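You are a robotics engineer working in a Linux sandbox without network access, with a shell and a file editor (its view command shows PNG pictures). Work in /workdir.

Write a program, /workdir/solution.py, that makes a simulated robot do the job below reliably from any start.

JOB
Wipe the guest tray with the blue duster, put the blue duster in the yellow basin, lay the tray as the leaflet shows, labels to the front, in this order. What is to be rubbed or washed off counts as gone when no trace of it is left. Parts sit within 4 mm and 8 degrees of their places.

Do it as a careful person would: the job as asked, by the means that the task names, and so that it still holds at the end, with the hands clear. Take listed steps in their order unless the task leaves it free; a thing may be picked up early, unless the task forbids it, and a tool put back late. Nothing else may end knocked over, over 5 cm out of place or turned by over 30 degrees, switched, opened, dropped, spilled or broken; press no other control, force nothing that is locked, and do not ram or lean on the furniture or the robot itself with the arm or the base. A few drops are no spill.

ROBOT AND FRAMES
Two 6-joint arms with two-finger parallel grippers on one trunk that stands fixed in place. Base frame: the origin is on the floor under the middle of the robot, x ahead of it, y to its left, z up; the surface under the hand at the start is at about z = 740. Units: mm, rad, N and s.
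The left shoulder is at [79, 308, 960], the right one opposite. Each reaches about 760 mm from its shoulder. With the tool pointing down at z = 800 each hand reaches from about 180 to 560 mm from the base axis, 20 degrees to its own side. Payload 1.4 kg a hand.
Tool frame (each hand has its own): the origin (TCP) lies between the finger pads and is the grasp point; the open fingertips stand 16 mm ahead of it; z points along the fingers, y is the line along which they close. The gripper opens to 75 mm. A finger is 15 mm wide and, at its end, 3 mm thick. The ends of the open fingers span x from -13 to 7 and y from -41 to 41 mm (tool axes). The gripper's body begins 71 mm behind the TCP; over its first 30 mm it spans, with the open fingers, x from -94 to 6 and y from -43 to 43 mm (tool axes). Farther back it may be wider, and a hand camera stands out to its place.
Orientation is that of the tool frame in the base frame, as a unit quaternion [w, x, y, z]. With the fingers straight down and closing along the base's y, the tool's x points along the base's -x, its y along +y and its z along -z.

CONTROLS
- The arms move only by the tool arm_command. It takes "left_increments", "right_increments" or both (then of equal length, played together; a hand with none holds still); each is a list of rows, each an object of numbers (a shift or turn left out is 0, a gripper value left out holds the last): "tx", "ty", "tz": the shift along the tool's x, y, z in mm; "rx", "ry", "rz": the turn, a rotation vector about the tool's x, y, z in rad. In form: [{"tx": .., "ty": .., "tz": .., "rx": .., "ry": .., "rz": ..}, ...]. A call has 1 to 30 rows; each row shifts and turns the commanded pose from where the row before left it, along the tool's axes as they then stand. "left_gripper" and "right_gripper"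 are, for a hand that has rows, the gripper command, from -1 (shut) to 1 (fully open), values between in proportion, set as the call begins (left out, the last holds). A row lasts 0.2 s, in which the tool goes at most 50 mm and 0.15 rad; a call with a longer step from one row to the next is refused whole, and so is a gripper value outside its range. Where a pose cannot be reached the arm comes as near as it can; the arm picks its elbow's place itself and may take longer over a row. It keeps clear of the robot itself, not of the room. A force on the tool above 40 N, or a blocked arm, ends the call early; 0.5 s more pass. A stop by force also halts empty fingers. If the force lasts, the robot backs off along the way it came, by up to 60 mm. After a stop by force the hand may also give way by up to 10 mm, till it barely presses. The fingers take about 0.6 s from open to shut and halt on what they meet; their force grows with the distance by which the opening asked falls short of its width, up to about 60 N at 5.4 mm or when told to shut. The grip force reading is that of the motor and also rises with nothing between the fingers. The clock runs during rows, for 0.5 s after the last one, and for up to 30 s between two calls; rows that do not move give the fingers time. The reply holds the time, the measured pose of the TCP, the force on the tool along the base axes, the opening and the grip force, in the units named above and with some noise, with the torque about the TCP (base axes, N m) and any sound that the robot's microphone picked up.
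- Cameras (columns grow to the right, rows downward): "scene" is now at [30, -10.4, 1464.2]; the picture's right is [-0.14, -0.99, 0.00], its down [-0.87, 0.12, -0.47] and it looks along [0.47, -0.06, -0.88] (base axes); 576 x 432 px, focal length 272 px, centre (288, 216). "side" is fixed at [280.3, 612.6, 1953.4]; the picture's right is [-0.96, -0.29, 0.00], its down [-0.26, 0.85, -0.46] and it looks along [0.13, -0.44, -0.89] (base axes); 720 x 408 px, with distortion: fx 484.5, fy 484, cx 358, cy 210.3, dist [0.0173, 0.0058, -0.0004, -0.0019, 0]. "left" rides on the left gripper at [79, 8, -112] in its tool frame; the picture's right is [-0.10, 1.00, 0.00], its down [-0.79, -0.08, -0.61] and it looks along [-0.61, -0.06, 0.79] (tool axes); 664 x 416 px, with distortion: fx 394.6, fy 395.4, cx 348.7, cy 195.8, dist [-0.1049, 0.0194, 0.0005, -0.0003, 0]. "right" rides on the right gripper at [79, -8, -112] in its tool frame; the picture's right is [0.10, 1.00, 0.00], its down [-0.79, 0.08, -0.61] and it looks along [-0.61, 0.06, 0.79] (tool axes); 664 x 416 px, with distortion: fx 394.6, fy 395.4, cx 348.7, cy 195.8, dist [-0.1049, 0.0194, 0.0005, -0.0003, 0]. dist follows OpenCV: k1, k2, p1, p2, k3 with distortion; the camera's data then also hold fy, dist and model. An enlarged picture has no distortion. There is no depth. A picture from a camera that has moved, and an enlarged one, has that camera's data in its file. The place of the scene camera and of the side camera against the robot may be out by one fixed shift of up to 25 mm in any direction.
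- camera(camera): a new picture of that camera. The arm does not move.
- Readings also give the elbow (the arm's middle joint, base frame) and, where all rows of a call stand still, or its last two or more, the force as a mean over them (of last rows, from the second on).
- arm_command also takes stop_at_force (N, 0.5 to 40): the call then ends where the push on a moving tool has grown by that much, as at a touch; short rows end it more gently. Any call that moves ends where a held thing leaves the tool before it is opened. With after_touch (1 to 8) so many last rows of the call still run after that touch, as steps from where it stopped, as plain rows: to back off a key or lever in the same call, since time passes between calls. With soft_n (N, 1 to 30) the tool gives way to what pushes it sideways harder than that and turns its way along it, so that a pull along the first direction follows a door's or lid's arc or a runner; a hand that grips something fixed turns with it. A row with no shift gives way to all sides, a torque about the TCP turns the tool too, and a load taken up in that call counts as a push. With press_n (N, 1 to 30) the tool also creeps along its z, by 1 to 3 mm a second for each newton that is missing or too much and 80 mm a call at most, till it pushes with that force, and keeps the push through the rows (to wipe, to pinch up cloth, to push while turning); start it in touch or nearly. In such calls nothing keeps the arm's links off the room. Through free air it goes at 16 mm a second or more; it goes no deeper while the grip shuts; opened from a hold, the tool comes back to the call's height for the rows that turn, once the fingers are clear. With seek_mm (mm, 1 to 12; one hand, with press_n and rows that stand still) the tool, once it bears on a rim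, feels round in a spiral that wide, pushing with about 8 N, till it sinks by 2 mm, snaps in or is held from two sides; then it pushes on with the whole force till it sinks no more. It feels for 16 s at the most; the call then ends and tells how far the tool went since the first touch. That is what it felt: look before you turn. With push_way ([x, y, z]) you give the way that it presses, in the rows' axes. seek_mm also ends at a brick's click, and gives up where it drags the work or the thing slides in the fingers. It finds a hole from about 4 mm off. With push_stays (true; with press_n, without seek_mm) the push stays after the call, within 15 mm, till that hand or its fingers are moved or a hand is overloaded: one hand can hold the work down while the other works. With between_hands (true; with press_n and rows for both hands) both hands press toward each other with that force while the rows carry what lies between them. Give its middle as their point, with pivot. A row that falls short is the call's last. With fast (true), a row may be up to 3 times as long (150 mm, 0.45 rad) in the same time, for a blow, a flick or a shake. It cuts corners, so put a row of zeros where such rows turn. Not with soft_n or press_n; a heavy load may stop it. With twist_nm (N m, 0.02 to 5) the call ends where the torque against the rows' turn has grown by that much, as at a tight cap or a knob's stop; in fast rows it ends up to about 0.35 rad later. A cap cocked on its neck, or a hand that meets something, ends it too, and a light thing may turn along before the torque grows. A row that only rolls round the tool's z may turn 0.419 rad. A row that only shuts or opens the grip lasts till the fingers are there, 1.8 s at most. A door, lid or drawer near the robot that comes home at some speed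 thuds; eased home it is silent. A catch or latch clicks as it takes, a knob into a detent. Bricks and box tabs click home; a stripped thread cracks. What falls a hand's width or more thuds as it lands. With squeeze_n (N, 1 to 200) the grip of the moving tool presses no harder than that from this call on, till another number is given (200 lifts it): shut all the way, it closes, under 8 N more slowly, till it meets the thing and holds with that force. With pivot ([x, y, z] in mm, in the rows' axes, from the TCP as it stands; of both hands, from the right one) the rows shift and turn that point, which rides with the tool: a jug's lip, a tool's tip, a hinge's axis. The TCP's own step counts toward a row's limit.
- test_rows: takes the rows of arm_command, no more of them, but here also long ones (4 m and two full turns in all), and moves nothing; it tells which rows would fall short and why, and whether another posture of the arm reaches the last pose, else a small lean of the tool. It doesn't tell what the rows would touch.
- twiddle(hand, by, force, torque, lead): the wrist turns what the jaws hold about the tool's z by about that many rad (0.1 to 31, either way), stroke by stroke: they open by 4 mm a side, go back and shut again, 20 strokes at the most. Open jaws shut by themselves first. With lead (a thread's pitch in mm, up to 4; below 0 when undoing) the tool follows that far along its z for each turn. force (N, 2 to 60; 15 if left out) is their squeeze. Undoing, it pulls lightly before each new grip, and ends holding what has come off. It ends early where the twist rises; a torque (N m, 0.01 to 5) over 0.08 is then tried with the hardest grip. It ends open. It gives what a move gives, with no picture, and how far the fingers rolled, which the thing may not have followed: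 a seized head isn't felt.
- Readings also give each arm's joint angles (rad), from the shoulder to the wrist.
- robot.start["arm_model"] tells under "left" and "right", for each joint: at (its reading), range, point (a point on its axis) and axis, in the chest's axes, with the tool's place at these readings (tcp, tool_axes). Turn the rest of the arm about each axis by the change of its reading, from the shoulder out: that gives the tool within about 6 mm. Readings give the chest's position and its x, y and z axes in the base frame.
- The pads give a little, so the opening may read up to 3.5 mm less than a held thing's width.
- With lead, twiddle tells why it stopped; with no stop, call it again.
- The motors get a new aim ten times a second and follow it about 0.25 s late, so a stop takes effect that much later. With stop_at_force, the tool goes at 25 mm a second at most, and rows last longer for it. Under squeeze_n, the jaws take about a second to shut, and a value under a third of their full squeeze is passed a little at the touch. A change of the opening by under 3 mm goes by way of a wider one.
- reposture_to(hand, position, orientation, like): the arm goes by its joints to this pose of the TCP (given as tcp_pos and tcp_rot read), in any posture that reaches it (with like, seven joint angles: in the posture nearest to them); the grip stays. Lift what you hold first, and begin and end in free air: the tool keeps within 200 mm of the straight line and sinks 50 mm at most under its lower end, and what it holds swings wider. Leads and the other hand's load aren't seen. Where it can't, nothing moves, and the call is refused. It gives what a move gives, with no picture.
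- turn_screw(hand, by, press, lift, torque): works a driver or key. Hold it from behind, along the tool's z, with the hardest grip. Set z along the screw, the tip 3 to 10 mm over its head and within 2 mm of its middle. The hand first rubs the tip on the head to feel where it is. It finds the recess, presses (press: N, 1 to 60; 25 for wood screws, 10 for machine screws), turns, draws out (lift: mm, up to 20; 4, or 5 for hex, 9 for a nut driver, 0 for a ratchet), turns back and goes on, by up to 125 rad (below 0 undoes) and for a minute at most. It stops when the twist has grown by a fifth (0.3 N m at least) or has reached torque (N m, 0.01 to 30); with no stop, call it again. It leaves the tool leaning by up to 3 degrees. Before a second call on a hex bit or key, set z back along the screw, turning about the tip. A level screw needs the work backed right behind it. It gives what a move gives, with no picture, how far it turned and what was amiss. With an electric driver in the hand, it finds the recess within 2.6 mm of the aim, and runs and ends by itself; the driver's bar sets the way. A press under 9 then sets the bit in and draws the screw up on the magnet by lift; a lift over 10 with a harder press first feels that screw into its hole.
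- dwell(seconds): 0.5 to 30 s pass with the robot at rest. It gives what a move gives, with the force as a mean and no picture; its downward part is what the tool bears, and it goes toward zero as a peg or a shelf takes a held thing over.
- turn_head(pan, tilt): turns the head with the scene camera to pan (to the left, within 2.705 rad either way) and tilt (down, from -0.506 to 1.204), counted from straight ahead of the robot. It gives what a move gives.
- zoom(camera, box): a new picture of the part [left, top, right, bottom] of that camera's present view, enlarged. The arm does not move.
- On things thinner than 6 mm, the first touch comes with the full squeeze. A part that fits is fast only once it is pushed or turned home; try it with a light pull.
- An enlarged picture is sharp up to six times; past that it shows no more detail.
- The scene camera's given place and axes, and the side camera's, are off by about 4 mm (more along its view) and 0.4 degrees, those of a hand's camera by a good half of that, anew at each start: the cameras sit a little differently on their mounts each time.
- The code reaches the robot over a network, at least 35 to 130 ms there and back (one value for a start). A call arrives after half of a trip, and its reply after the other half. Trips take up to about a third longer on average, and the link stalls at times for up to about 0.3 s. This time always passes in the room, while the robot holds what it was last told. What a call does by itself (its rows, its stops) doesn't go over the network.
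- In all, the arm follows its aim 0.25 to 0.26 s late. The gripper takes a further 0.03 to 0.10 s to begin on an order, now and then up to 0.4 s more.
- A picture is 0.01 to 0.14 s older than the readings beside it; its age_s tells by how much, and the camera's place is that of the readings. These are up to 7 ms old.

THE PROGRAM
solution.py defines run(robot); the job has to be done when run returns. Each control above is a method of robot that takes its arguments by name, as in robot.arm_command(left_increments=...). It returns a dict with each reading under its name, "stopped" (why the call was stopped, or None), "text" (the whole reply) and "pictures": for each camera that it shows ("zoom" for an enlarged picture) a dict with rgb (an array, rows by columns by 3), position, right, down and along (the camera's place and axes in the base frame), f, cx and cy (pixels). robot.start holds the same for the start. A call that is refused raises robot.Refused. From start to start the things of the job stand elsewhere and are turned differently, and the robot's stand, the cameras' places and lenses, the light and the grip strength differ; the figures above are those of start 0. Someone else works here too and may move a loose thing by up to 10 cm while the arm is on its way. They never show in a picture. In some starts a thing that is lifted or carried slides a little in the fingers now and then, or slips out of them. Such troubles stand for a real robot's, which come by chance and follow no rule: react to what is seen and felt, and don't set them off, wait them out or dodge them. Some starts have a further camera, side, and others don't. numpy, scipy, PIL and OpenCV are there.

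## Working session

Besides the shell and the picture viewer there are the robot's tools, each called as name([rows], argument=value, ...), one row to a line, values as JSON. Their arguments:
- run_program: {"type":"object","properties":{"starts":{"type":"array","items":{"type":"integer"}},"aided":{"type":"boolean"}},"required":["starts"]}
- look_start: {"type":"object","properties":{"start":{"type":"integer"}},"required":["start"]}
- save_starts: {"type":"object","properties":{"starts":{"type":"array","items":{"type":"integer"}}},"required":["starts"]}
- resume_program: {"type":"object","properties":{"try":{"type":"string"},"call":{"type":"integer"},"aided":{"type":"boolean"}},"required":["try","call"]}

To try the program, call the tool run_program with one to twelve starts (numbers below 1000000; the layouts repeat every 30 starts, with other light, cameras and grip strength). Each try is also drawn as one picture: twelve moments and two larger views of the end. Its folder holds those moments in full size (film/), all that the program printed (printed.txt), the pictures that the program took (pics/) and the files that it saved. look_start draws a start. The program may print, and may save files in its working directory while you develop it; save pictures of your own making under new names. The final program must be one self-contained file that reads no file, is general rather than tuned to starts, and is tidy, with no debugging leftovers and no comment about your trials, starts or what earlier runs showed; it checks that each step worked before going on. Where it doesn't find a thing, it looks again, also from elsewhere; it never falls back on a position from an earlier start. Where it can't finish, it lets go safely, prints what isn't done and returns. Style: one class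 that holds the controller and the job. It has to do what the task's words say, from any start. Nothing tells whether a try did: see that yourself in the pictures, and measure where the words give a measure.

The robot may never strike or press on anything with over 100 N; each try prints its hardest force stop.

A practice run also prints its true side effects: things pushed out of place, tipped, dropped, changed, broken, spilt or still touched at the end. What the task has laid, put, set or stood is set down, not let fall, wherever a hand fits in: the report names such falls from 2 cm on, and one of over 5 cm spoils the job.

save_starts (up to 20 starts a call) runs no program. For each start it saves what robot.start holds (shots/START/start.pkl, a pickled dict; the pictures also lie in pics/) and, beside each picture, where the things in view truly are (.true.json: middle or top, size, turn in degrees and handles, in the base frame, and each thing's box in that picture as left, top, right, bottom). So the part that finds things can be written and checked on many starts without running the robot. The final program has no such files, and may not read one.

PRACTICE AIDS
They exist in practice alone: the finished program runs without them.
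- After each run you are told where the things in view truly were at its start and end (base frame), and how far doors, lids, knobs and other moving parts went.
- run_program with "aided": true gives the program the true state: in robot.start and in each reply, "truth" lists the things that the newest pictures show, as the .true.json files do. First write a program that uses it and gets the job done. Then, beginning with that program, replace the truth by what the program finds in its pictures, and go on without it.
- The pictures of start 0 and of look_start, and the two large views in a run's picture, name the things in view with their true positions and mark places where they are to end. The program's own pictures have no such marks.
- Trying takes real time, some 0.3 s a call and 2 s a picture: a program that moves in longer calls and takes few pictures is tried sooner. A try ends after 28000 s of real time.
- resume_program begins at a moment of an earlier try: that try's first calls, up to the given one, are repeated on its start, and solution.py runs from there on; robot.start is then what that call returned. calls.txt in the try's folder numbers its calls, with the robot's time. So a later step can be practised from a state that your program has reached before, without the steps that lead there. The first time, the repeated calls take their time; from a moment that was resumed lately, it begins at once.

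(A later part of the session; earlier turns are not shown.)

```bash
cd /workdir; cat dev/geom.py dev/shapes.py dev/parts.py
```

```text
import time
from types import SimpleNamespace as Record

import cv2
import numpy as np
from scipy.ndimage import gaussian_filter1d, maximum_filter1d
from scipy.spatial import ConvexHull
from scipy.spatial.transform import Rotation

TABLE = 740.0
UP = np.array([0.0, 0.0, 1.0])


# ---------------------------------------------------------------- poses

def rot(vector):
    return cv2.Rodrigues(np.array(vector, float))[0]


def rotvec(R):
    return Rotation.from_matrix(R).as_rotvec()


def about(axis, angle):
    """Rotations about one coordinate axis, for an angle or an array of angles."""
    K = np.cross(np.eye(3), np.eye(3)[axis])
    angle = np.asarray(angle, float)[..., None, None]
    return np.eye(3) + np.sin(angle) * K + (1 - np.cos(angle)) * (K @ K)


def rx(angle):
    return about(0, angle)


def ry(angle):
    return about(1, angle)


def rz(angle):
    return about(2, angle)


def pose(R=np.eye(3), p=(0, 0, 0)):
    T = np.zeros(np.broadcast_shapes(np.shape(R)[:-2], np.shape(p)[:-1]) + (4, 4))
    T[..., :3, :3], T[..., :3, 3], T[..., 3, 3] = R, p, 1
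    return T


def flat(x, y, z, yaw=0.0):
    return pose(rz(yaw), (x, y, z))


def inv(T):
    R = np.swapaxes(T[..., :3, :3], -1, -2)
    return pose(R, -(R @ T[..., :3, 3:])[..., 0])


def apply(T, points):
    """The points moved by a pose, or by each pose of an array."""
    points = np.asarray(points, float)
    origin = T[..., :3, 3] if T.ndim == 2 or points.ndim == 1 else T[..., None, :3, 3]
    return points @ np.swapaxes(T[..., :3, :3], -1, -2) + origin


def shifted(T, shift):
    return pose(T[..., :3, :3], T[..., :3, 3] + shift)


def twist(step, pivot):
    """The motion that turns by step[3:] about the pivot and shifts by step[:3]."""
    R = rot(step[3:])
    return pose(R, pivot - R @ pivot + step[:3])


def between(A, B):
    """Shift and rotation vector that lead from pose A to pose B, in base axes."""
    return np.r_[B[:3, 3] - A[:3, 3], rotvec(B[:3, :3] @ A[:3, :3].T)]


def heading(T):
    return np.arctan2(T[1, 0], T[0, 0])


def wrap(angle, period=2 * np.pi):
    return (angle + period / 2) % period - period / 2


def unit(v):
    return v / np.maximum(np.linalg.norm(v, axis=-1, keepdims=True), 1e-9)


def dot(a, b):
    return (a * b).sum(-1)


def spread(*deviations):
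    return np.diag(np.array(deviations, float) ** 2)


# ---------------------------------------------------------------- shapes
# A shape stands on z = 0 with its front towards -y. Its edges are rows of point, tangent, the two
# adjoining normals and rounding radius. Screens hide what is behind them; solids are kept clear of.

def outline(length, width, corner, step=4.0):
    """Points and outward normals round a rectangle with rounded corners (or a circle)."""
    points, normals = [], []
    half = np.array([length / 2 - corner, width / 2 - corner, 0])
    for k, signs in enumerate(([1, 1, 0], [-1, 1, 0], [-1, -1, 0], [1, -1, 0])):
        centre, after = half * signs, half * [-signs[1], signs[0], 0]
        count = int(np.ceil(corner * np.pi / 2 / step))
        for angle in (k + (np.arange(count) + 0.5) / max(count, 1)) * np.pi / 2:
            normals.append(rz(angle)[:, 0])
            points.append(centre + corner * normals[-1])
        count = int(np.linalg.norm(after - centre) / step)
        for share in (np.arange(count) + 0.5) / max(count, 1):
            normals.append(rz((k + 1) * np.pi / 2)[:, 0])
            points.append(centre + (after - centre) * share + corner * normals[-1])
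    return np.array(points), np.array(normals)


def brim(length, width, corner, z, facing=1, rounding=0.0, inward=False, x=0.0, step=4.0):
    """The edge between a wall and a level face that looks up (1) or down (-1)."""
    points, normals = outline(length, width, corner, step)
    normals = -normals if inward else normals
    level = np.tile(UP * facing, (len(points), 1))
    points = points + [x, 0, z] - rounding * (normals + level)
    return np.c_[points, np.cross(UP, normals), normals, level, np.full(len(points), rounding)]


def ring(diameter, z, **options):
    return brim(diameter, diameter, diameter / 2, z, **options)


def posts(length, width, low, high, rounding=0.0):
    """The four upright edges of a block."""
    return np.array([[sx * (length / 2 - rounding), sy * (width / 2 - rounding), z, *UP,
                      sx, 0, 0, 0, sy, 0, rounding]
                     for sx in (-1, 1) for sy in (-1, 1) for z in np.arange(low + 2, high - 1, 4.0)])


def block(length, width, height, rounding=0.0):
    return [brim(length, width, rounding, height, 1, rounding),
            brim(length, width, rounding, 0, -1, rounding),
            posts(length, width, rounding, height - rounding, rounding)]


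def lathe(profile):
    """Points on the wall of a turned body, whose outline depends on where it is seen from."""
    rows = []
    for (z0, r0), (z1, r1) in zip(profile, profile[1:]):
        count = int(np.hypot(z1 - z0, r1 - r0) / 4)
        for share in (np.arange(count) + 0.5) / max(count, 1):
            rows.append([z0 + (z1 - z0) * share, r0 + (r1 - r0) * share, (r1 - r0) / (z1 - z0)])
    return np.array(rows).reshape(-1, 3)


def convex(points):
    points = np.array(points, float)
    middle = points.mean(0)
    return Record(points=points, planes=np.unique(ConvexHull(points).equations.round(5), axis=0),
                  middle=middle, radius=np.linalg.norm(points - middle, axis=1).max())


def box(x, y, z):
    return convex([[a, b, c] for a in x for b in y for c in z])


def slab(length, width, height):
    return box((-length / 2, length / 2), (-width / 2, width / 2), (0, height))


def turned(profile):
    angles = np.arange(20) * np.pi / 10
    return convex([[r * np.cos(a), r * np.sin(a), z] for z, r in profile for a in angles])


def solid(length, width, corner, low, high, wall=0.0, frame=np.eye(4)):
    """An upright prism with rounded corners; with a wall thickness, only its wall."""
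    return Record(length=length, width=width, corner=corner, low=low, high=high, wall=wall, frame=frame)


def distance(points, body, T):
    """How far points lie outside a solid of a thing at T."""
    local = apply(inv(T @ body.frame), points)
    x = np.abs(local[..., 0]) - body.length / 2 + body.corner
    y = np.abs(local[..., 1]) - body.width / 2 + body.corner
    side = np.hypot(np.maximum(x, 0), np.maximum(y, 0)) + np.minimum(np.maximum(x, y), 0) - body.corner
    if body.wall:
        side = np.maximum(side, -side - body.wall)
    level = np.maximum(local[..., 2] - body.high, body.low - local[..., 2])
    return np.hypot(np.maximum(side, 0), np.maximum(level, 0)) + np.minimum(np.maximum(side, level), 0)


def surface(body):
    """Rows of point and normal, spread over the outside of a solid."""
    height = body.high - body.low
    step = np.sqrt(body.length * body.width + (body.length + body.width) * height) / 7
    rim, normals = outline(body.length, body.width, body.corner, step)
    rows = [np.c_[rim + z * UP, normals]
            for z in np.linspace(body.low + 1, body.high - 1, int(height / step) + 2)]
    for share in (0.3, 0.65, 0.9):
        face = share * rim[::1 if share > 0.5 else 3]
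        rows += [np.c_[face + z * UP, np.tile(facing * UP, (len(face), 1))]
                 for z, facing in ((body.low, -1), (body.high, 1))]
    rows = np.vstack(rows)
    return np.c_[apply(body.frame, rows[:, :3]), rows[:, 3:] @ body.frame[:3, :3].T]


# ---------------------------------------------------------------- the things of the job

ROUND, HALF_TURN, ONE_WAY = 24, 2, 1
ON_FACE, ON_SIDE, ON_HEAD = rx(np.pi / 2), ry(np.pi / 2), rx(np.pi)


def make_shape(edges, solids, screens=(), wall=(), pinches=(), turns=HALF_TURN, tumbles=(),
               floor=0.0, squeeze=20.0, crisp=0.8, tinted=lambda points: True):
    """Turns is how often the outline repeats in a full turn, tumbles how it lies when tipped over.

    Floor is the height at which it carries what is put into it, crisp the share of its edges that
    a picture can be expected to show, and tinted tells where it has its main colour.
    """
    skin = np.vstack([surface(body) for body in solids])
    rests = [pose(R, [0, 0, 0]) for R in (np.eye(3), *tumbles)]
    middle = (skin[:, :3].min(0) + skin[:, :3].max(0)) / 2
    for rest in rests:
        rest[:3, 3] = -np.r_[apply(rest, middle)[:2], apply(rest, skin[:, :3])[:, 2].min()]
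    return Record(edges=np.vstack(edges), wall=lathe(wall), screens=list(screens), halo=1.0,
                  solids=solids, skin=skin, tinted=np.ones(len(skin), bool) & tinted(skin[:, :3]),
                  middle=middle, radius=np.linalg.norm(skin[:, :3] - middle, axis=1).max(),
                  height=skin[:, 2].max(), rests=rests, pinches=list(pinches), turns=turns,
                  floor=floor, squeeze=squeeze, crisp=crisp)


def pinch(z, width, axis=None, x=0.0, cost=0.0):
    """A place for the pads; without an axis they may close along any diameter."""
    return Record(point=np.array([x, 0.0, z]), width=width, axis=axis, cost=cost)


def tub(length, width, corner, height, wall, top, bottom, floor, **options):
    inner = max(corner - wall / 2, 0)
    edges = [brim(length, width, corner, height, 1, top), brim(length, width, corner, 0, -1, bottom),
             brim(length - 2 * wall, width - 2 * wall, inner, height, 1, top, inward=True)]
    solids = [solid(length, width, corner, 0, height, wall), solid(length, width, corner, 0, floor)]
    return make_shape(edges, solids, floor=floor, **options)


def holder(width, height, holes):
    pinches = [pinch(height / 2, width, 1, x, abs(x) / 40) for x in (0, -30, 30, -55, 55)]
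    return make_shape(block(192, width, height) + holes, [solid(192, width, 0, 0, height)],
                      [slab(192, width, height)], pinches=pinches, tumbles=[ON_FACE, ON_HEAD],
                      floor=5.0, squeeze=35.0, crisp=0.7)


def carton(height):
    pinches = [pinch(z, width, axis, cost=cost + extra) for width, axis, cost in ((22, 1, 0), (45, 0, 0.4))
               for z, extra in ((height - 20, 0), (height - 10, 0.3), (height - 35, 0.6))]
    return make_shape(block(45, 22, height), [solid(45, 22, 0, 0, height)], [slab(45, 22, height)],
                      pinches=pinches, tumbles=[ON_FACE, ON_SIDE, ON_HEAD], squeeze=15.0)


def leaflet():
    lean = pose(rx(-np.pi / 6), (0, 0, 2))
    rim = brim(424, 294, 0, 0, rounding=0.0, step=8.0)
    board = lean @ pose(rx(np.pi / 2), (0, 0, 147))
    edges = np.c_[apply(board, rim[:, :3]), (rim[:, 3:12].reshape(-1, 3, 3) @ board[:3, :3].T).reshape(-1, 9),
                  rim[:, 12]]
    solids = [solid(424, 294, 0, -6, 0, frame=board), solid(424, 150, 0, 0, 6, frame=flat(0, 75, 0))]
    screen = convex(apply(board, box((-212, 212), (-147, 147), (-4, 0)).points))
    shape = make_shape([edges], solids, [screen], turns=ONE_WAY)
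    shape.rests = [np.eye(4)]
    return shape


TRAY = tub(354, 258, 3, 20, 8.1, 2.4, 3.9, 4.0, crisp=0.7)
BASIN = tub(190.4, 170.4, 20.8, 27.9, 3, 1, 9.8, 4.0, crisp=0.7,
            tinted=lambda points: np.abs(points[:, :2]).max(1) > 70)
DISH = tub(86, 58, 10.5, 18, 3.9, 1.1, 4.2, 4.0, crisp=0.55, tumbles=[ON_FACE, ON_HEAD],
           pinches=[pinch(10, 58, 1), pinch(10, 58, 1, -15, 0.4), pinch(10, 58, 1, 15, 0.4)])
LEAFLET = leaflet()
STAND = holder(52, 24, [ring(37, 24, inward=True, x=x) for x in (-69, -23, 23, 69)])
RACK = holder(40, 30, [brim(47, 24, 0, 30, inward=True, x=x) for x in (-60, 0, 60)])
TALL_CARTON, SHORT_CARTON = carton(100), carton(75)
BOTTLE = make_shape(
    [ring(23.6, 95, rounding=0.9, step=3), ring(23.6, 81.5, facing=-1, step=3), ring(35, 70.4),
     ring(35, 0, facing=-1, rounding=3.7)],
    [solid(35, 35, 17.5, 0, 74), solid(23.6, 23.6, 11.8, 74, 95)],
    [turned([(1, 17), (70.4, 17), (80.5, 11)]), turned([(81.5, 11.5), (94.5, 11.5)])],
    wall=[(3, 17.5), (70.4, 17.5)], turns=ROUND, tumbles=[ON_FACE],
    pinches=[pinch(57, 35), pinch(89.5, 23.6, cost=0.6), pinch(45, 35, cost=0.6)],
    tinted=lambda points: (np.abs(points[:, 2] - 43) > 16) & (np.hypot(points[:, 0], points[:, 1]) > 13))
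SOAP = make_shape(
    block(58, 38, 22, 4.5) + [brim(56, 15, 0, 22, inward=True)], [solid(58, 38, 4.5, 0, 22)],
    [convex(np.r_[slab(52, 32, 22).points, slab(58, 38, 16).points + [0, 0, 3]])],
    pinches=[pinch(14, 58, 0), pinch(14, 38, 1)], tumbles=[ON_FACE, ON_SIDE, ON_HEAD], crisp=0.7,
    tinted=lambda points: (np.abs(points[:, 1]) > 8) | (points[:, 2] < 20))
COASTER = make_shape(
    [ring(60, 16, rounding=1.9), ring(60, 0, facing=-1, rounding=3.2),
     ring(51.9, 16, inward=True, rounding=0.8)], [solid(60, 60, 30, 0, 16)],
    wall=[(3, 30), (14, 30)], pinches=[pinch(8.5, 60)], turns=ROUND, tumbles=[ON_HEAD, ON_FACE],
    floor=4.0, crisp=0.7)
GLASS = make_shape(
    [ring(53.6, 85), ring(49.6, 85, inward=True), ring(45.3, 0, facing=-1)],
    [solid(50, 50, 25, 0, 45), solid(53.6, 53.6, 26.8, 45, 85)], wall=[(0, 22.65), (85, 26.8)],
    pinches=[pinch(70, 53), pinch(50, 51, cost=0.8)], turns=ROUND, tumbles=[ON_FACE, ON_HEAD],
    floor=70.2, crisp=0.55)
COVER = make_shape(
    [ring(58.7, 15.8, rounding=1.0), ring(58.7, 0, facing=-1)], [solid(58.7, 58.7, 29.35, 0, 15.8)],
    [turned([(0, 29), (15.5, 29)])], wall=[(0, 29.35), (15, 29.35)], pinches=[pinch(8.5, 58.7)],
    turns=ROUND, tumbles=[ON_HEAD, ON_FACE], squeeze=9.0)
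PLATE = Record(T=np.eye(4), shape=Record(
    solids=[solid(260, 850, 0, 600, 892, frame=flat(32, 0, 0))], middle=np.array([32.0, 0, 830]),
    radius=460.0, screens=[box((-98, 162), (-425, 425), (830, 892))], halo=8.0))

# Logarithms of red and of blue over green and of green itself, against the table; the last's spread.
COLOURS = {
    "table": (0.0, 0.0, -0.05, 0.22), "tray": (-0.01, 0.02, 0.58, 0.15), "white": (0.05, -0.055, 0.42, 0.3),
    "teak": (0.39, -0.5, -0.6, 0.55), "yellow": (0.21, -0.95, 0.0, 0.35), "green": (-0.46, -0.09, -0.1, 0.45),
    "pink": (0.28, -0.03, 0.0, 0.35), "sky": (-0.28, 0.28, -0.3, 0.4), "blue": (-0.21, 1.04, -0.9, 0.45),
    "slate": (-0.065, -0.02, -0.3, 0.3), "glass": (-0.11, -0.03, 0.1, 0.25)}

FIXTURES = [("tray", TRAY, "tray"), ("leaflet", LEAFLET, "white"), ("basin", BASIN, "yellow")]

# The leaflet, step by step: name, shape, colour, what it goes into, and where in that (right, back).
LAYOUT = [
    ("carton rack", RACK, "teak", "tray", (-58, 85)),
    ("bottle stand", STAND, "teak", "tray", (-58, 2)),
    ("soap dish", DISH, "slate", "tray", (-58, -75)),
    ("back coaster", COASTER, "teak", "tray", (118.5, 50)),
    ("front coaster", COASTER, "teak", "tray", (118.5, -45)),
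    ("vanity kit", SHORT_CARTON, "white", "carton rack", (0, 0)),
    ("shower cap", SHORT_CARTON, "sky", "carton rack", (60, 0)),
    ("dental kit", TALL_CARTON, "green", "carton rack", (-60, 0)),
    ("conditioner", BOTTLE, "white", "bottle stand", (-23, 0)),
    ("shower gel", BOTTLE, "green", "bottle stand", (23, 0)),
    ("shampoo", BOTTLE, "yellow", "bottle stand", (-69, 0)),
    ("body lotion", BOTTLE, "pink", "bottle stand", (69, 0)),
    ("soap", SOAP, "white", "soap dish", (0, 0)),
    ("back glass", GLASS, "glass", "back coaster", (0, 0)),
    ("front glass", GLASS, "glass", "front coaster", (0, 0)),
    ("back cover", COVER, "white", "back glass", (0, 0)),
    ("front cover", COVER, "white", "front glass", (0, 0))]


def make_things():
    """All things by name, as yet without a pose."""
    things = {}
    for name, shape, colour, *place in FIXTURES + LAYOUT:
        things[name] = Record(name=name, shape=shape, colour=colour, T=None, label=None, laid=False,
                              holder=things[place[0]] if place else None, spot=place[1] if place else None)
    return things


def middle_of(thing):
    return apply(thing.T, thing.shape.middle)


def lowest(shape, T):
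    return apply(T, shape.skin[:, :3])[..., 2].min(-1)


def upright(T):
    return T[2, 2] > 0.95
```

```bash
cd /workdir; cat dev/vision.py dev/detect.py
```

```text
# ---------------------------------------------------------------- pictures

def make_view(picture, T):
    rgb = picture["rgb"].astype(np.float32)
    return Record(rgb=rgb, smooth=cv2.GaussianBlur(rgb, (0, 0), 0.7), T=T, f=picture["f"],
                  centre=np.array([picture["cx"], picture["cy"]]) - 0.5)


def given_pose(picture):
    axes = np.c_[picture["right"], picture["down"], picture["along"]]
    return pose(Rotation.from_matrix(axes).as_matrix(), picture["position"])


def project(view, points):
    local = (points - view.T[:3, 3]) @ view.T[:3, :3]
    depth = np.maximum(local[..., 2], 1.0)
    return view.centre + view.f * local[..., :2] / depth[..., None], depth


def on_level(view, pixels, z):
    """Where the rays through these pixels meet the level z."""
    pixels = np.asarray(pixels, float)
    rays = np.concatenate([(pixels - view.centre) / view.f, np.ones_like(pixels[..., :1])], -1)
    rays = rays @ view.T[:3, :3].T
    return view.T[:3, 3] + rays * ((z - view.T[2, 3]) / rays[..., 2:])


def in_frame(view, pixels, margin=2):
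    size = np.array(view.rgb.shape[1::-1])
    return ((pixels > margin) & (pixels < size - 1 - margin)).all(-1)


def sample(image, pixels):
    """Interpolated image values at a two-dimensional array of pixel positions."""
    pixels = pixels.astype(np.float32)
    return np.concatenate([cv2.remap(image, pixels[k:k + 30000], None, cv2.INTER_LINEAR,
                                     borderMode=cv2.BORDER_REPLICATE)
                           for k in range(0, len(pixels), 30000)])


def hidden(eye, points, screen, T, margin):
    """Which points lie behind or in the convex screen (grown by the margin) that stands at T."""
    middle, rays = apply(T, screen.middle) - eye, points - eye
    near = middle @ middle - (rays @ middle) ** 2 / dot(rays, rays) < (screen.radius + 2 * abs(margin)) ** 2
    if near.any():
        start = screen.planes[:, :3] @ apply(inv(T), eye) + screen.planes[:, 3] - margin
        rate = rays[near] @ T[:3, :3] @ screen.planes[:, :3].T
        cross = -start / np.where(np.abs(rate) < 1e-9, 1e-9, rate)
        enter = np.where(rate < 0, cross, 0).max(1)
        near[near] = enter < np.minimum(np.where(rate >= 0, cross, 1).min(1), 1)
    return near


def contour(shape, T, eye):
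    """Points and tangents of the edges that a shape at T shows to an eye."""
    eye = apply(inv(T), eye)
    edges = shape.edges
    points, tangents, first, second = (edges[:, k:k + 3] for k in (0, 3, 6, 9))
    sight = unit(eye - points)
    a, b = dot(first, sight) > 0, dot(second, sight) > 0
    middle = unit(first + second)
    across = unit(np.cross(tangents, sight))
    across *= np.sign(dot(across, middle))[:, None]
    points = points + edges[:, 12:] * np.where((a & b)[:, None], middle, across)
    shown = (a | b) & ~(a & b & (edges[:, 12] > 1.6))
    points, tangents = [points[shown]], [tangents[shown]]
    z, radius, slope = shape.wall.T
    cosine = (radius + slope * (eye[2] - z)) / max(np.hypot(*eye[:2]), 1e-6)
    z, radius, slope, cosine = (v[np.abs(cosine) < 0.98] for v in (z, radius, slope, cosine))
    for side in (-1, 1):
        angle = np.arctan2(eye[1], eye[0]) + side * np.arccos(cosine)
        c, s = np.cos(angle), np.sin(angle)
        points.append(np.c_[radius * c, radius * s, z])
        tangents.append(unit(np.c_[slope * c, slope * s, np.ones_like(z)]))
    points, tangents = np.vstack(points), np.vstack(tangents)
    for screen in shape.screens:
        shown = ~hidden(eye, points, screen, np.eye(4), -0.6)
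        points, tangents = points[shown], tangents[shown]
    return apply(T, points), tangents @ T[:3, :3].T


def unobstructed(eye, points, owners, things):
    """Which points no thing hides; owners holds for each point the id of the thing it lies on."""
    shown = np.ones(len(points), bool)
    for thing in things:
        for screen in thing.shape.screens:
            shown &= (owners == id(thing)) | ~hidden(eye, points, screen, thing.T, thing.shape.halo)
    return shown


def visible_edges(view, things, screens):
    eye = view.T[:3, 3]
    found = [contour(thing.shape, thing.T, eye) for thing in things]
    points, tangents = (np.vstack([f[k] for f in found]) for k in (0, 1))
    owners = np.concatenate([np.full(len(f[0]), id(t)) for f, t in zip(found, things)])
    pixels, depth = project(view, points)
    along = project(view, points + tangents)[0] - pixels
    keep = in_frame(view, pixels) & (depth > 30) & (np.linalg.norm(along, axis=1) * depth > 0.2 * view.f)
    if keep.any():
        keep[keep] = unobstructed(eye, points[keep], owners[keep], screens)
    return Record(points=points[keep], pixels=pixels[keep], depth=depth[keep], owners=owners[keep],
                  normals=unit(along[keep])[:, ::-1] * [1, -1])


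def edge_profiles(view, edges, reach):
    """How strongly the colour steps across each edge, at offsets from -reach to reach pixels."""
    offsets = np.arange(-reach - 1, reach + 2)[None, :, None]
    line = edges.pixels[:, None] + offsets * edges.normals[:, None]
    along = edges.normals[:, None, ::-1] * [1, -1]
    before, centre, after = (sample(view.smooth, line + k * along) for k in (-1.5, 0, 1.5))
    colour = (before + centre + after) / 3
    level = cv2.blur(colour.mean(-1), (5, 1))[:, 1:-1] + 20

    def size(step):
        grey = step.mean(-1, keepdims=True)
        return np.sqrt(grey[..., 0] ** 2 + 1.5 * ((step - grey) ** 2).sum(-1)) / level

    across, lengthwise = size(colour[:, 2:] - colour[:, :-2]), size((after - before)[:, 1:-1])
    return np.maximum(across - 0.5 * lengthwise, 0) * in_frame(view, line[:, 1:-1], 1)


def edge_peaks(profiles):
    """Saturated strength of each local maximum of the profiles, and its refined offset."""
    before, here, after = profiles[:, :-2], profiles[:, 1:-1], profiles[:, 2:]
    peak = (here >= before) & (here > after)
    shift = 0.5 * (before - after) / np.minimum(before - 2 * here + after, -1e-6)
    offset = np.arange(here.shape[1]) - here.shape[1] // 2 + np.where(peak, shift, 0)
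    rival = maximum_filter1d(here, 9, axis=1)
    return peak * here ** 2 / (here ** 2 + 0.05 ** 2) * np.sqrt(here / (rival + 1e-6)), offset


def edge_rates(view, edges, pivot):
    """Pixels that each edge moves across itself for a shift of, and a turn about, the pivot."""
    R = view.T[:3, :3]
    ray = (edges.pixels - view.centre) / view.f
    slope = np.c_[edges.normals, -dot(edges.normals, ray)] * (view.f / edges.depth)[:, None] @ R.T
    return np.c_[slope, np.cross(edges.points - pivot, slope)]


def search_step(strength, rates, rng):
    """The step, in units of its prior spread, that puts the most edges on colour steps."""
    rows, middle = np.arange(len(rates)), strength.shape[1] // 2
    if len(rows) > 400:
        rows = rng.choice(rows, 400, replace=False)
    strength, rates = strength[rows], rates[rows]
    extent = np.sqrt((rates ** 2).sum(1).mean())
    stiffness = rates.T @ rates / len(rates)
    steps = np.vstack([np.zeros(6), 1.2 * rng.standard_normal((1500, 6))])
    for blur in np.geomspace(max(extent / 3, 1.5), 0.9, 7):
        blurred = strength.copy()
        for d in range(-int(3 * blur), int(3 * blur) + 1):
            blurred = np.maximum(blurred, np.roll(strength, d, 1) * np.exp(-0.5 * (d / blur) ** 2))
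        blurred -= 0.7 * blurred.mean(1, keepdims=True)
        columns = np.clip(np.rint(steps @ rates.T).astype(int) + middle, 0, 2 * middle)
        scores = blurred[np.arange(len(rows)), columns].mean(1) - 0.004 * (steps ** 2).sum(1)
        best = steps[np.argsort(-scores)[:40]]
        jitter = np.linalg.cholesky(np.linalg.inv(stiffness / (0.4 * blur) ** 2 + 4 * np.eye(6)))
        steps = np.vstack([best, np.repeat(best, 25, 0) + rng.standard_normal((1000, 6)) @ jitter.T])
    return best[0]


def fit(view, things, screens, pivot, prior):
    """Moves the things as one body until their edges lie on the picture's.

    The prior is the covariance of a shift of, and a turn about, the pivot. The result holds the
    step, what the picture tells of it (information), and the share of each thing's edges found.
    """
    rng = np.random.default_rng(0)
    root = np.linalg.cholesky(prior)
    moved = [Record(shape=thing.shape, T=thing.T) for thing in things]
    others = [s for s in screens if not any(s is thing for thing in things)]
    result = Record(step=np.zeros(6), information=np.zeros((6, 6)), support=0.0, count=0,
                    shares=[np.nan] * len(things), motion=np.eye(4))
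    for stage, width in enumerate((2.5, 2.5, 1.5, 1.0)):
        edges = visible_edges(view, moved, moved + others)
        if len(edges.points) < 12:
            break
        rates = edge_rates(view, edges, pivot + result.step[:3])
        scale = (1.0, 0.25, 0.0, 0.0)[stage]
        extent = scale * np.percentile(np.linalg.norm(rates @ root, axis=1), 80)
        strength, offset = edge_peaks(edge_profiles(view, edges, int(min(3 * extent, 120)) + 7))
        step = np.zeros(6)
        if extent > 1.5:
            step = scale * root @ search_step(strength, scale * rates @ root, rng)
        noise = 0.5 ** 2 + (0.3 * view.f / edges.depth) ** 2
        rows = np.arange(len(rates))
        for _ in range(5):
            miss = offset - (rates @ step)[:, None]
            match = strength / (1 + (miss / width) ** 2) ** 2
            column = match.argmax(1)
            weight = match[rows, column] / noise / 3
            information = rates.T @ (rates * weight[:, None])
            pull = rates.T @ (weight * offset[rows, column]) - np.linalg.solve(prior, result.step)
            step = np.linalg.solve(information + np.linalg.inv(prior), pull)
        result.step = result.step + step
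        result.motion = twist(result.step, pivot)
        for copy, thing in zip(moved, things):
            copy.T = result.motion @ thing.T
        found = (strength * np.exp(-0.5 * miss ** 2 / (2 * noise[:, None]))).max(1)
        result.information, result.support, result.count = information, found.mean(), len(found)
        own = [found[edges.owners == id(copy)] for copy in moved]
        result.shares = [f.mean() if len(f) > 15 else np.nan for f in own]
    return result




# ---------------------------------------------------------------- finding things

SEARCH_AREA = ((130, 900), (-750, 900))


def level_grid(area, step, z):
    (x0, x1), (y0, y1) = area
    x, y = np.meshgrid(np.arange(x0, x1, step), np.arange(y0, y1, step), indexing="ij")
    return np.stack([x, y, np.full(x.shape, z)], -1)


def table_colour(view):
    """The commonest colour in the middle of the table."""
    pixels = project(view, level_grid(((250, 720), (-480, 620)), 8, TABLE))[0]
    colours = sample(view.smooth, pixels)[in_frame(view, pixels)]
    typical = np.median(colours, 0)
    for reach in (0.3, 0.2, 0.15):
        typical = np.median(colours[np.abs(np.log((colours + 4) / (typical + 4))).max(1) < reach], 0)
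    return typical


def colour_maps(view, table):
    """For each known colour, how likely each pixel has it; the maps are half the picture's size."""
    logs = np.log((cv2.pyrDown(view.rgb) + 4) / (table + 4)).astype(np.float32)
    red, blue, light = logs[..., 0] - logs[..., 1], logs[..., 2] - logs[..., 1], logs[..., 1]
    maps = {}
    for name, (r, b, level, level_spread) in COLOURS.items():
        size, angle = float(np.hypot(r, b)), np.arctan2(b, r)
        c, s = float(np.cos(angle)), float(np.sin(angle))
        along, across = 0.018 + 0.2 * size, 0.018 + 0.07 * size
        miss = (((c * red + s * blue - size) / along) ** 2 + ((c * blue - s * red) / across) ** 2
                + ((light - level) / level_spread) ** 2)
        maps[name] = (1 + miss / 8) ** -5.5 / (along * across * level_spread)
    total = sum(maps.values()) + 0.5
    return {name: likelihood / total for name, likelihood in maps.items()}


def silhouette(view, thing, scale=1.0):
    pixels = project(view, apply(thing.T, thing.shape.skin[:, :3]))[0]
    return cv2.convexHull(np.rint(pixels * scale).astype(np.int32))


def unclaimed(view, maps, sought, things):
    """The map of a thing's colour, made undecided where others stand and on areas too large for it."""
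    likelihood = maps[sought.colour]
    size = int(1.1 * sought.shape.radius * view.f / (view.T[2, 3] - TABLE))
    taken = np.uint8(cv2.morphologyEx(cv2.blur(likelihood, (5, 5)), cv2.MORPH_OPEN, np.ones((size, size))) > 0.3)
    covered = np.zeros_like(taken)
    for thing in things:
        if thing.shape is not TRAY:
            alike = sought.colour in (thing.colour, "white", "slate")
            cv2.fillConvexPoly(taken if alike else covered, silhouette(view, thing, 0.5), 1)
    likelihood = np.maximum(likelihood, covered * np.float32(0.3))
    return np.where(cv2.dilate(taken, np.ones((3, 3))), np.float32(0.3), likelihood)


def probe(view, image, places, offsets):
    """The values of a half-size map at each offset from each place."""
    a, b = (np.float32(v @ view.T[:3, :3]) for v in (places - view.T[:3, 3], offsets))
    scale = np.float32(view.f / 2) / (a[:, 2:] + b[:, 2])
    columns, rows = ((a[:, k, None] + b[:, k]) * scale + np.float32(view.centre[k] / 2) for k in (0, 1))
    return np.concatenate([cv2.remap(image, columns[k:k + 30000], rows[k:k + 30000], cv2.INTER_LINEAR)
                           for k in range(0, len(places), 30000)])


def colour_scores(view, likelihood, shape, rest, places, yaws):
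    """For places and turns: how much more of its colour a shape would cover than lie beside it."""
    skin = shape.skin[shape.tinted & (shape.skin[:, 3:] @ rest[2, :3] > -0.5)]
    skin = skin[np.linspace(0, len(skin) - 1, min(len(skin), 71)).astype(int)]
    footprint = apply(rest, shape.skin[:, :3])
    outward = rz(np.arange(16) * np.pi / 8 + 0.13)[:, :, 0]
    beside = (footprint[(footprint @ outward.T).argmax(0)] + 9 * outward) * [1, 1, 0]
    beside = np.r_[beside, (beside + np.roll(beside, 1, 0)) / 2]
    outward = np.r_[outward, unit(outward + np.roll(outward, 1, 0))]
    beside, outward = np.r_[beside, beside + footprint[:, 2].max() * UP], np.r_[outward, -outward] + 0.1 * UP
    sight = np.float32(unit(view.T[:3, 3] - places))

    def mean(points, normals):
        facing = np.clip(sight @ np.float32(normals.T), -0.04, 0.25) + np.float32(0.041)
        return dot(probe(view, likelihood, places, points), facing) / facing.sum(1)

    return np.array([mean(apply(T @ rest, skin[:, :3]), skin[:, 3:] @ (T @ rest)[:3, :3].T)
                     - 0.7 * mean(apply(T, beside), apply(T, outward)) for T in pose(rz(yaws))]).T


def best_poses(scores, places, yaws, apart, period, count, least):
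    """The highest scoring level poses that differ from each other."""
    found = []
    while len(found) < count and scores.max() > least:
        i, j = np.unravel_index(scores.argmax(), scores.shape)
        found.append(flat(*places[i], yaws[j]))
        close = np.linalg.norm(places - places[i], axis=1) < apart
        scores[np.ix_(close, np.abs(wrap(yaws - yaws[j], period)) < 0.45)] = least
    return found


def propose(view, likelihood, shape, rest, area, count):
    """The most promising poses of a shape that lies in this way."""
    step = np.clip(shape.radius / 20, 3.5, 10)
    places = level_grid(area, step, TABLE).reshape(-1, 3)
    size = int((0.7 if shape is BASIN else 0.3) * shape.radius * view.f / (view.T[2, 3] - TABLE)) + 1
    near = cv2.dilate(cv2.blur(likelihood, (5, 5)), np.ones((size, size)))
    places = places[probe(view, near, places, apply(rest, shape.middle[None]))[:, 0] > 0.5]
    if not len(places):
        return []
    turns = shape.turns if abs(rest[2, 2]) > 0.9 else ONE_WAY
    yaws = np.zeros(1) if turns == ROUND else np.arange(0, 2 * np.pi / turns - 0.01, np.pi / 24)
    rough = colour_scores(view, likelihood, shape, rest, places, yaws[::6]).max(1)
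    places = places[np.argsort(-rough)[:700]]
    scores = colour_scores(view, likelihood, shape, rest, places, yaws)
    return [T @ rest for T in best_poses(scores, places, yaws, 3.5 * step, 2 * np.pi / turns, count, 0.2)]


def fit_level(view, thing, screens, shift, turn):
    """Fits a thing that may only have slid and turned on what it stands on."""
    if thing.shape.turns == ROUND and abs(thing.T[2, 2]) > 0.9:
        turn = 1e-4
    return fit(view, [thing], screens, middle_of(thing), spread(shift, shift, 0.01, 1e-4, 1e-4, turn))


def overlap(a, b):
    """Whether two things would stand in one another."""
    if np.linalg.norm(middle_of(a) - middle_of(b)) > a.shape.radius + b.shape.radius:
        return False
    for p, q in ((a, b), (b, a)):
        points = apply(p.T, np.r_[p.shape.skin[:, :3], (p.shape.skin[:, :3] + p.shape.middle) / 2])
        if any(distance(points, body, q.T).min() < -3 for body in q.shape.solids):
            return True
    return np.linalg.norm(middle_of(a) - middle_of(b)) < 8


def support_level(place, known):
    """The height of the table, or of the floor of the tray or the basin, at this place."""
    for thing in known:
        if thing.shape is TRAY or thing.shape is BASIN:
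            body = thing.shape.solids[0]
            if (np.abs(apply(inv(thing.T), place)[:2]) < [body.length / 2, body.width / 2]).all():
                return thing.T[2, 3] + thing.shape.floor
    return TABLE


def candidates(view, maps, thing, known, rests, area, count):
    """Poses that a thing may have, each with a measure of how well the picture bears it out."""
    likelihood = unclaimed(view, maps, thing, known)
    found = []
    for rest in rests:
        for T in propose(view, likelihood, thing.shape, rest, area, count):
            trial = Record(shape=thing.shape, colour=thing.colour, T=T)
            trial.T[2, 3] += support_level(middle_of(trial), known) - TABLE
            result = fit_level(view, trial, known + [PLATE], 3 + thing.shape.radius / 40,
                               min(0.15, 8 / thing.shape.radius))
            trial.T = result.motion @ trial.T
            turn = trial.T @ inv(rest)
            tint = colour_scores(view, likelihood, thing.shape, rest, turn[None, :3, 3],
                                 np.array([heading(turn)]))[0, 0]
            shown = result.count / len(contour(thing.shape, trial.T, view.T[:3, 3])[0])
            trial.merit = result.support / thing.shape.crisp * min(0.65 + 0.5 * tint, 1) * min(0.4 + shown, 1)
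            trial.info = (result.support, tint, shown)
            found.append(trial)
    return found


def find(view, maps, missing, known, tumbled=False, area=SEARCH_AREA):
    """Gives those of the missing things that the picture shows their poses; the clearest go first."""
    missing, known = list(missing), list(known)
    for least, count in ((0.9, 3), (0.8, 5), (0.65, 7)):
        found = []
        for kind in {(id(thing.shape), thing.colour): thing for thing in missing}.values():
            alike = sum(thing.shape is kind.shape and thing.colour == kind.colour for thing in missing)
            rests = kind.shape.rests if tumbled else kind.shape.rests[:1]
            found += candidates(view, maps, kind, known, rests, area, count * alike)
        for trial in sorted(found, key=lambda trial: -trial.merit):
            takers = [thing for thing in missing if thing.shape is trial.shape and thing.colour == trial.colour]
            if takers and trial.merit > least and not any(overlap(trial, other) for other in known):
                takers[0].T = trial.T
                takers[0].info = (trial.merit,) + trial.info
                missing = [thing for thing in missing if thing is not takers[0]]
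                known.append(takers[0])


def find_tray(view, maps, tray):
    """Finds the tray and corrects the camera's height and lean, so that it lies on the table."""
    mask = cv2.morphologyEx(cv2.medianBlur(maps["tray"], 3), cv2.MORPH_CLOSE, np.ones((13, 13)))
    mask = np.dstack([100 + 100 * cv2.pyrUp(mask)] * 3)
    masked = Record(rgb=mask, smooth=mask, T=view.T, f=view.f, centre=view.centre)
    eye, trials = view.T[:3, 3], []
    for T in propose(view, maps["tray"], TRAY, np.eye(4), SEARCH_AREA, 2):
        points, outward = TRAY.edges[:, :3], TRAY.edges[:, 6:9]
        averted = (dot(outward, points) > 0) & (dot(outward, unit(apply(inv(T), eye) - points)) < 0.1)
        rim = Record(edges=TRAY.edges[averted], wall=TRAY.wall, screens=[])
        depth = np.outer(*[np.r_[unit(T[:3, 3] - eye), 0, 0, 0]] * 2)
        trial = Record(T=T)
        for picture, trial.shape, prior in (
                (masked, rim, spread(10, 10, 5, 0.001, 0.001, 0.06) + 25 ** 2 * depth),
                (masked, rim, spread(4, 4, 3, 0.004, 0.004, 0.01) + 12 ** 2 * depth),
                (view, TRAY, spread(1, 1, 1, 0.007, 0.007, 0.003) + 5 ** 2 * depth)):
            result = fit(picture, [trial], [PLATE], trial.T[:3, 3], prior)
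            trial.T, trial.support = result.motion @ trial.T, result.support
        trials.append(trial)
    best = max(trials, key=lambda trial: trial.support, default=None)
    if best and best.support > 0.7 * TRAY.crisp:
        lean = twist(np.r_[0, 0, 0, np.cross(best.T[:3, 2], UP)], eye)
        level = lean @ best.T
        view.T = shifted(lean @ view.T, (TABLE - level[2, 3]) * UP)
        away = level[:2, 1] @ level[:2, 3] > 0
        tray.T = flat(*level[:2, 3], TABLE, heading(level) + (0 if away else np.pi))
        tray.info = (best.support,)


def find_leaflet(view, leaflet):
    """Finds the leaflet by its margin, which is brighter than what lies around it."""
    light = np.log(cv2.pyrDown(view.smooth).min(-1) + 10)
    points, outward = LEAFLET.edges[::2, :3], LEAFLET.edges[::2, 6:9]

    def contrast(places, R, chosen):
        inner, outer = (probe(view, light, places, (points + d * outward)[chosen] @ R.T) for d in (-4, 5))
        return np.tanh((inner - outer) / 0.15).mean(1)

    places = level_grid(SEARCH_AREA, 4, TABLE).reshape(-1, 3)
    rough = contrast(places, rz(-np.pi / 2), np.abs(points[:, 0]) < 45)
    places = places[np.argsort(-rough)[:2500]]
    yaws = np.arange(-0.5, 0.5, 0.02) - np.pi / 2
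    scores = np.array([contrast(places, R, slice(None)) for R in rz(yaws)]).T
    for T in best_poses(scores, places, yaws, 20, 2 * np.pi, 3, 0.3):
        trial = Record(shape=LEAFLET, T=T)
        result = fit_level(view, trial, [PLATE], 4, 0.02)
        leaflet.info = (result.support, scores.max(), 0, 0)
        if result.support > 0.6 * LEAFLET.crisp:
            leaflet.T = result.motion @ T
            return
```

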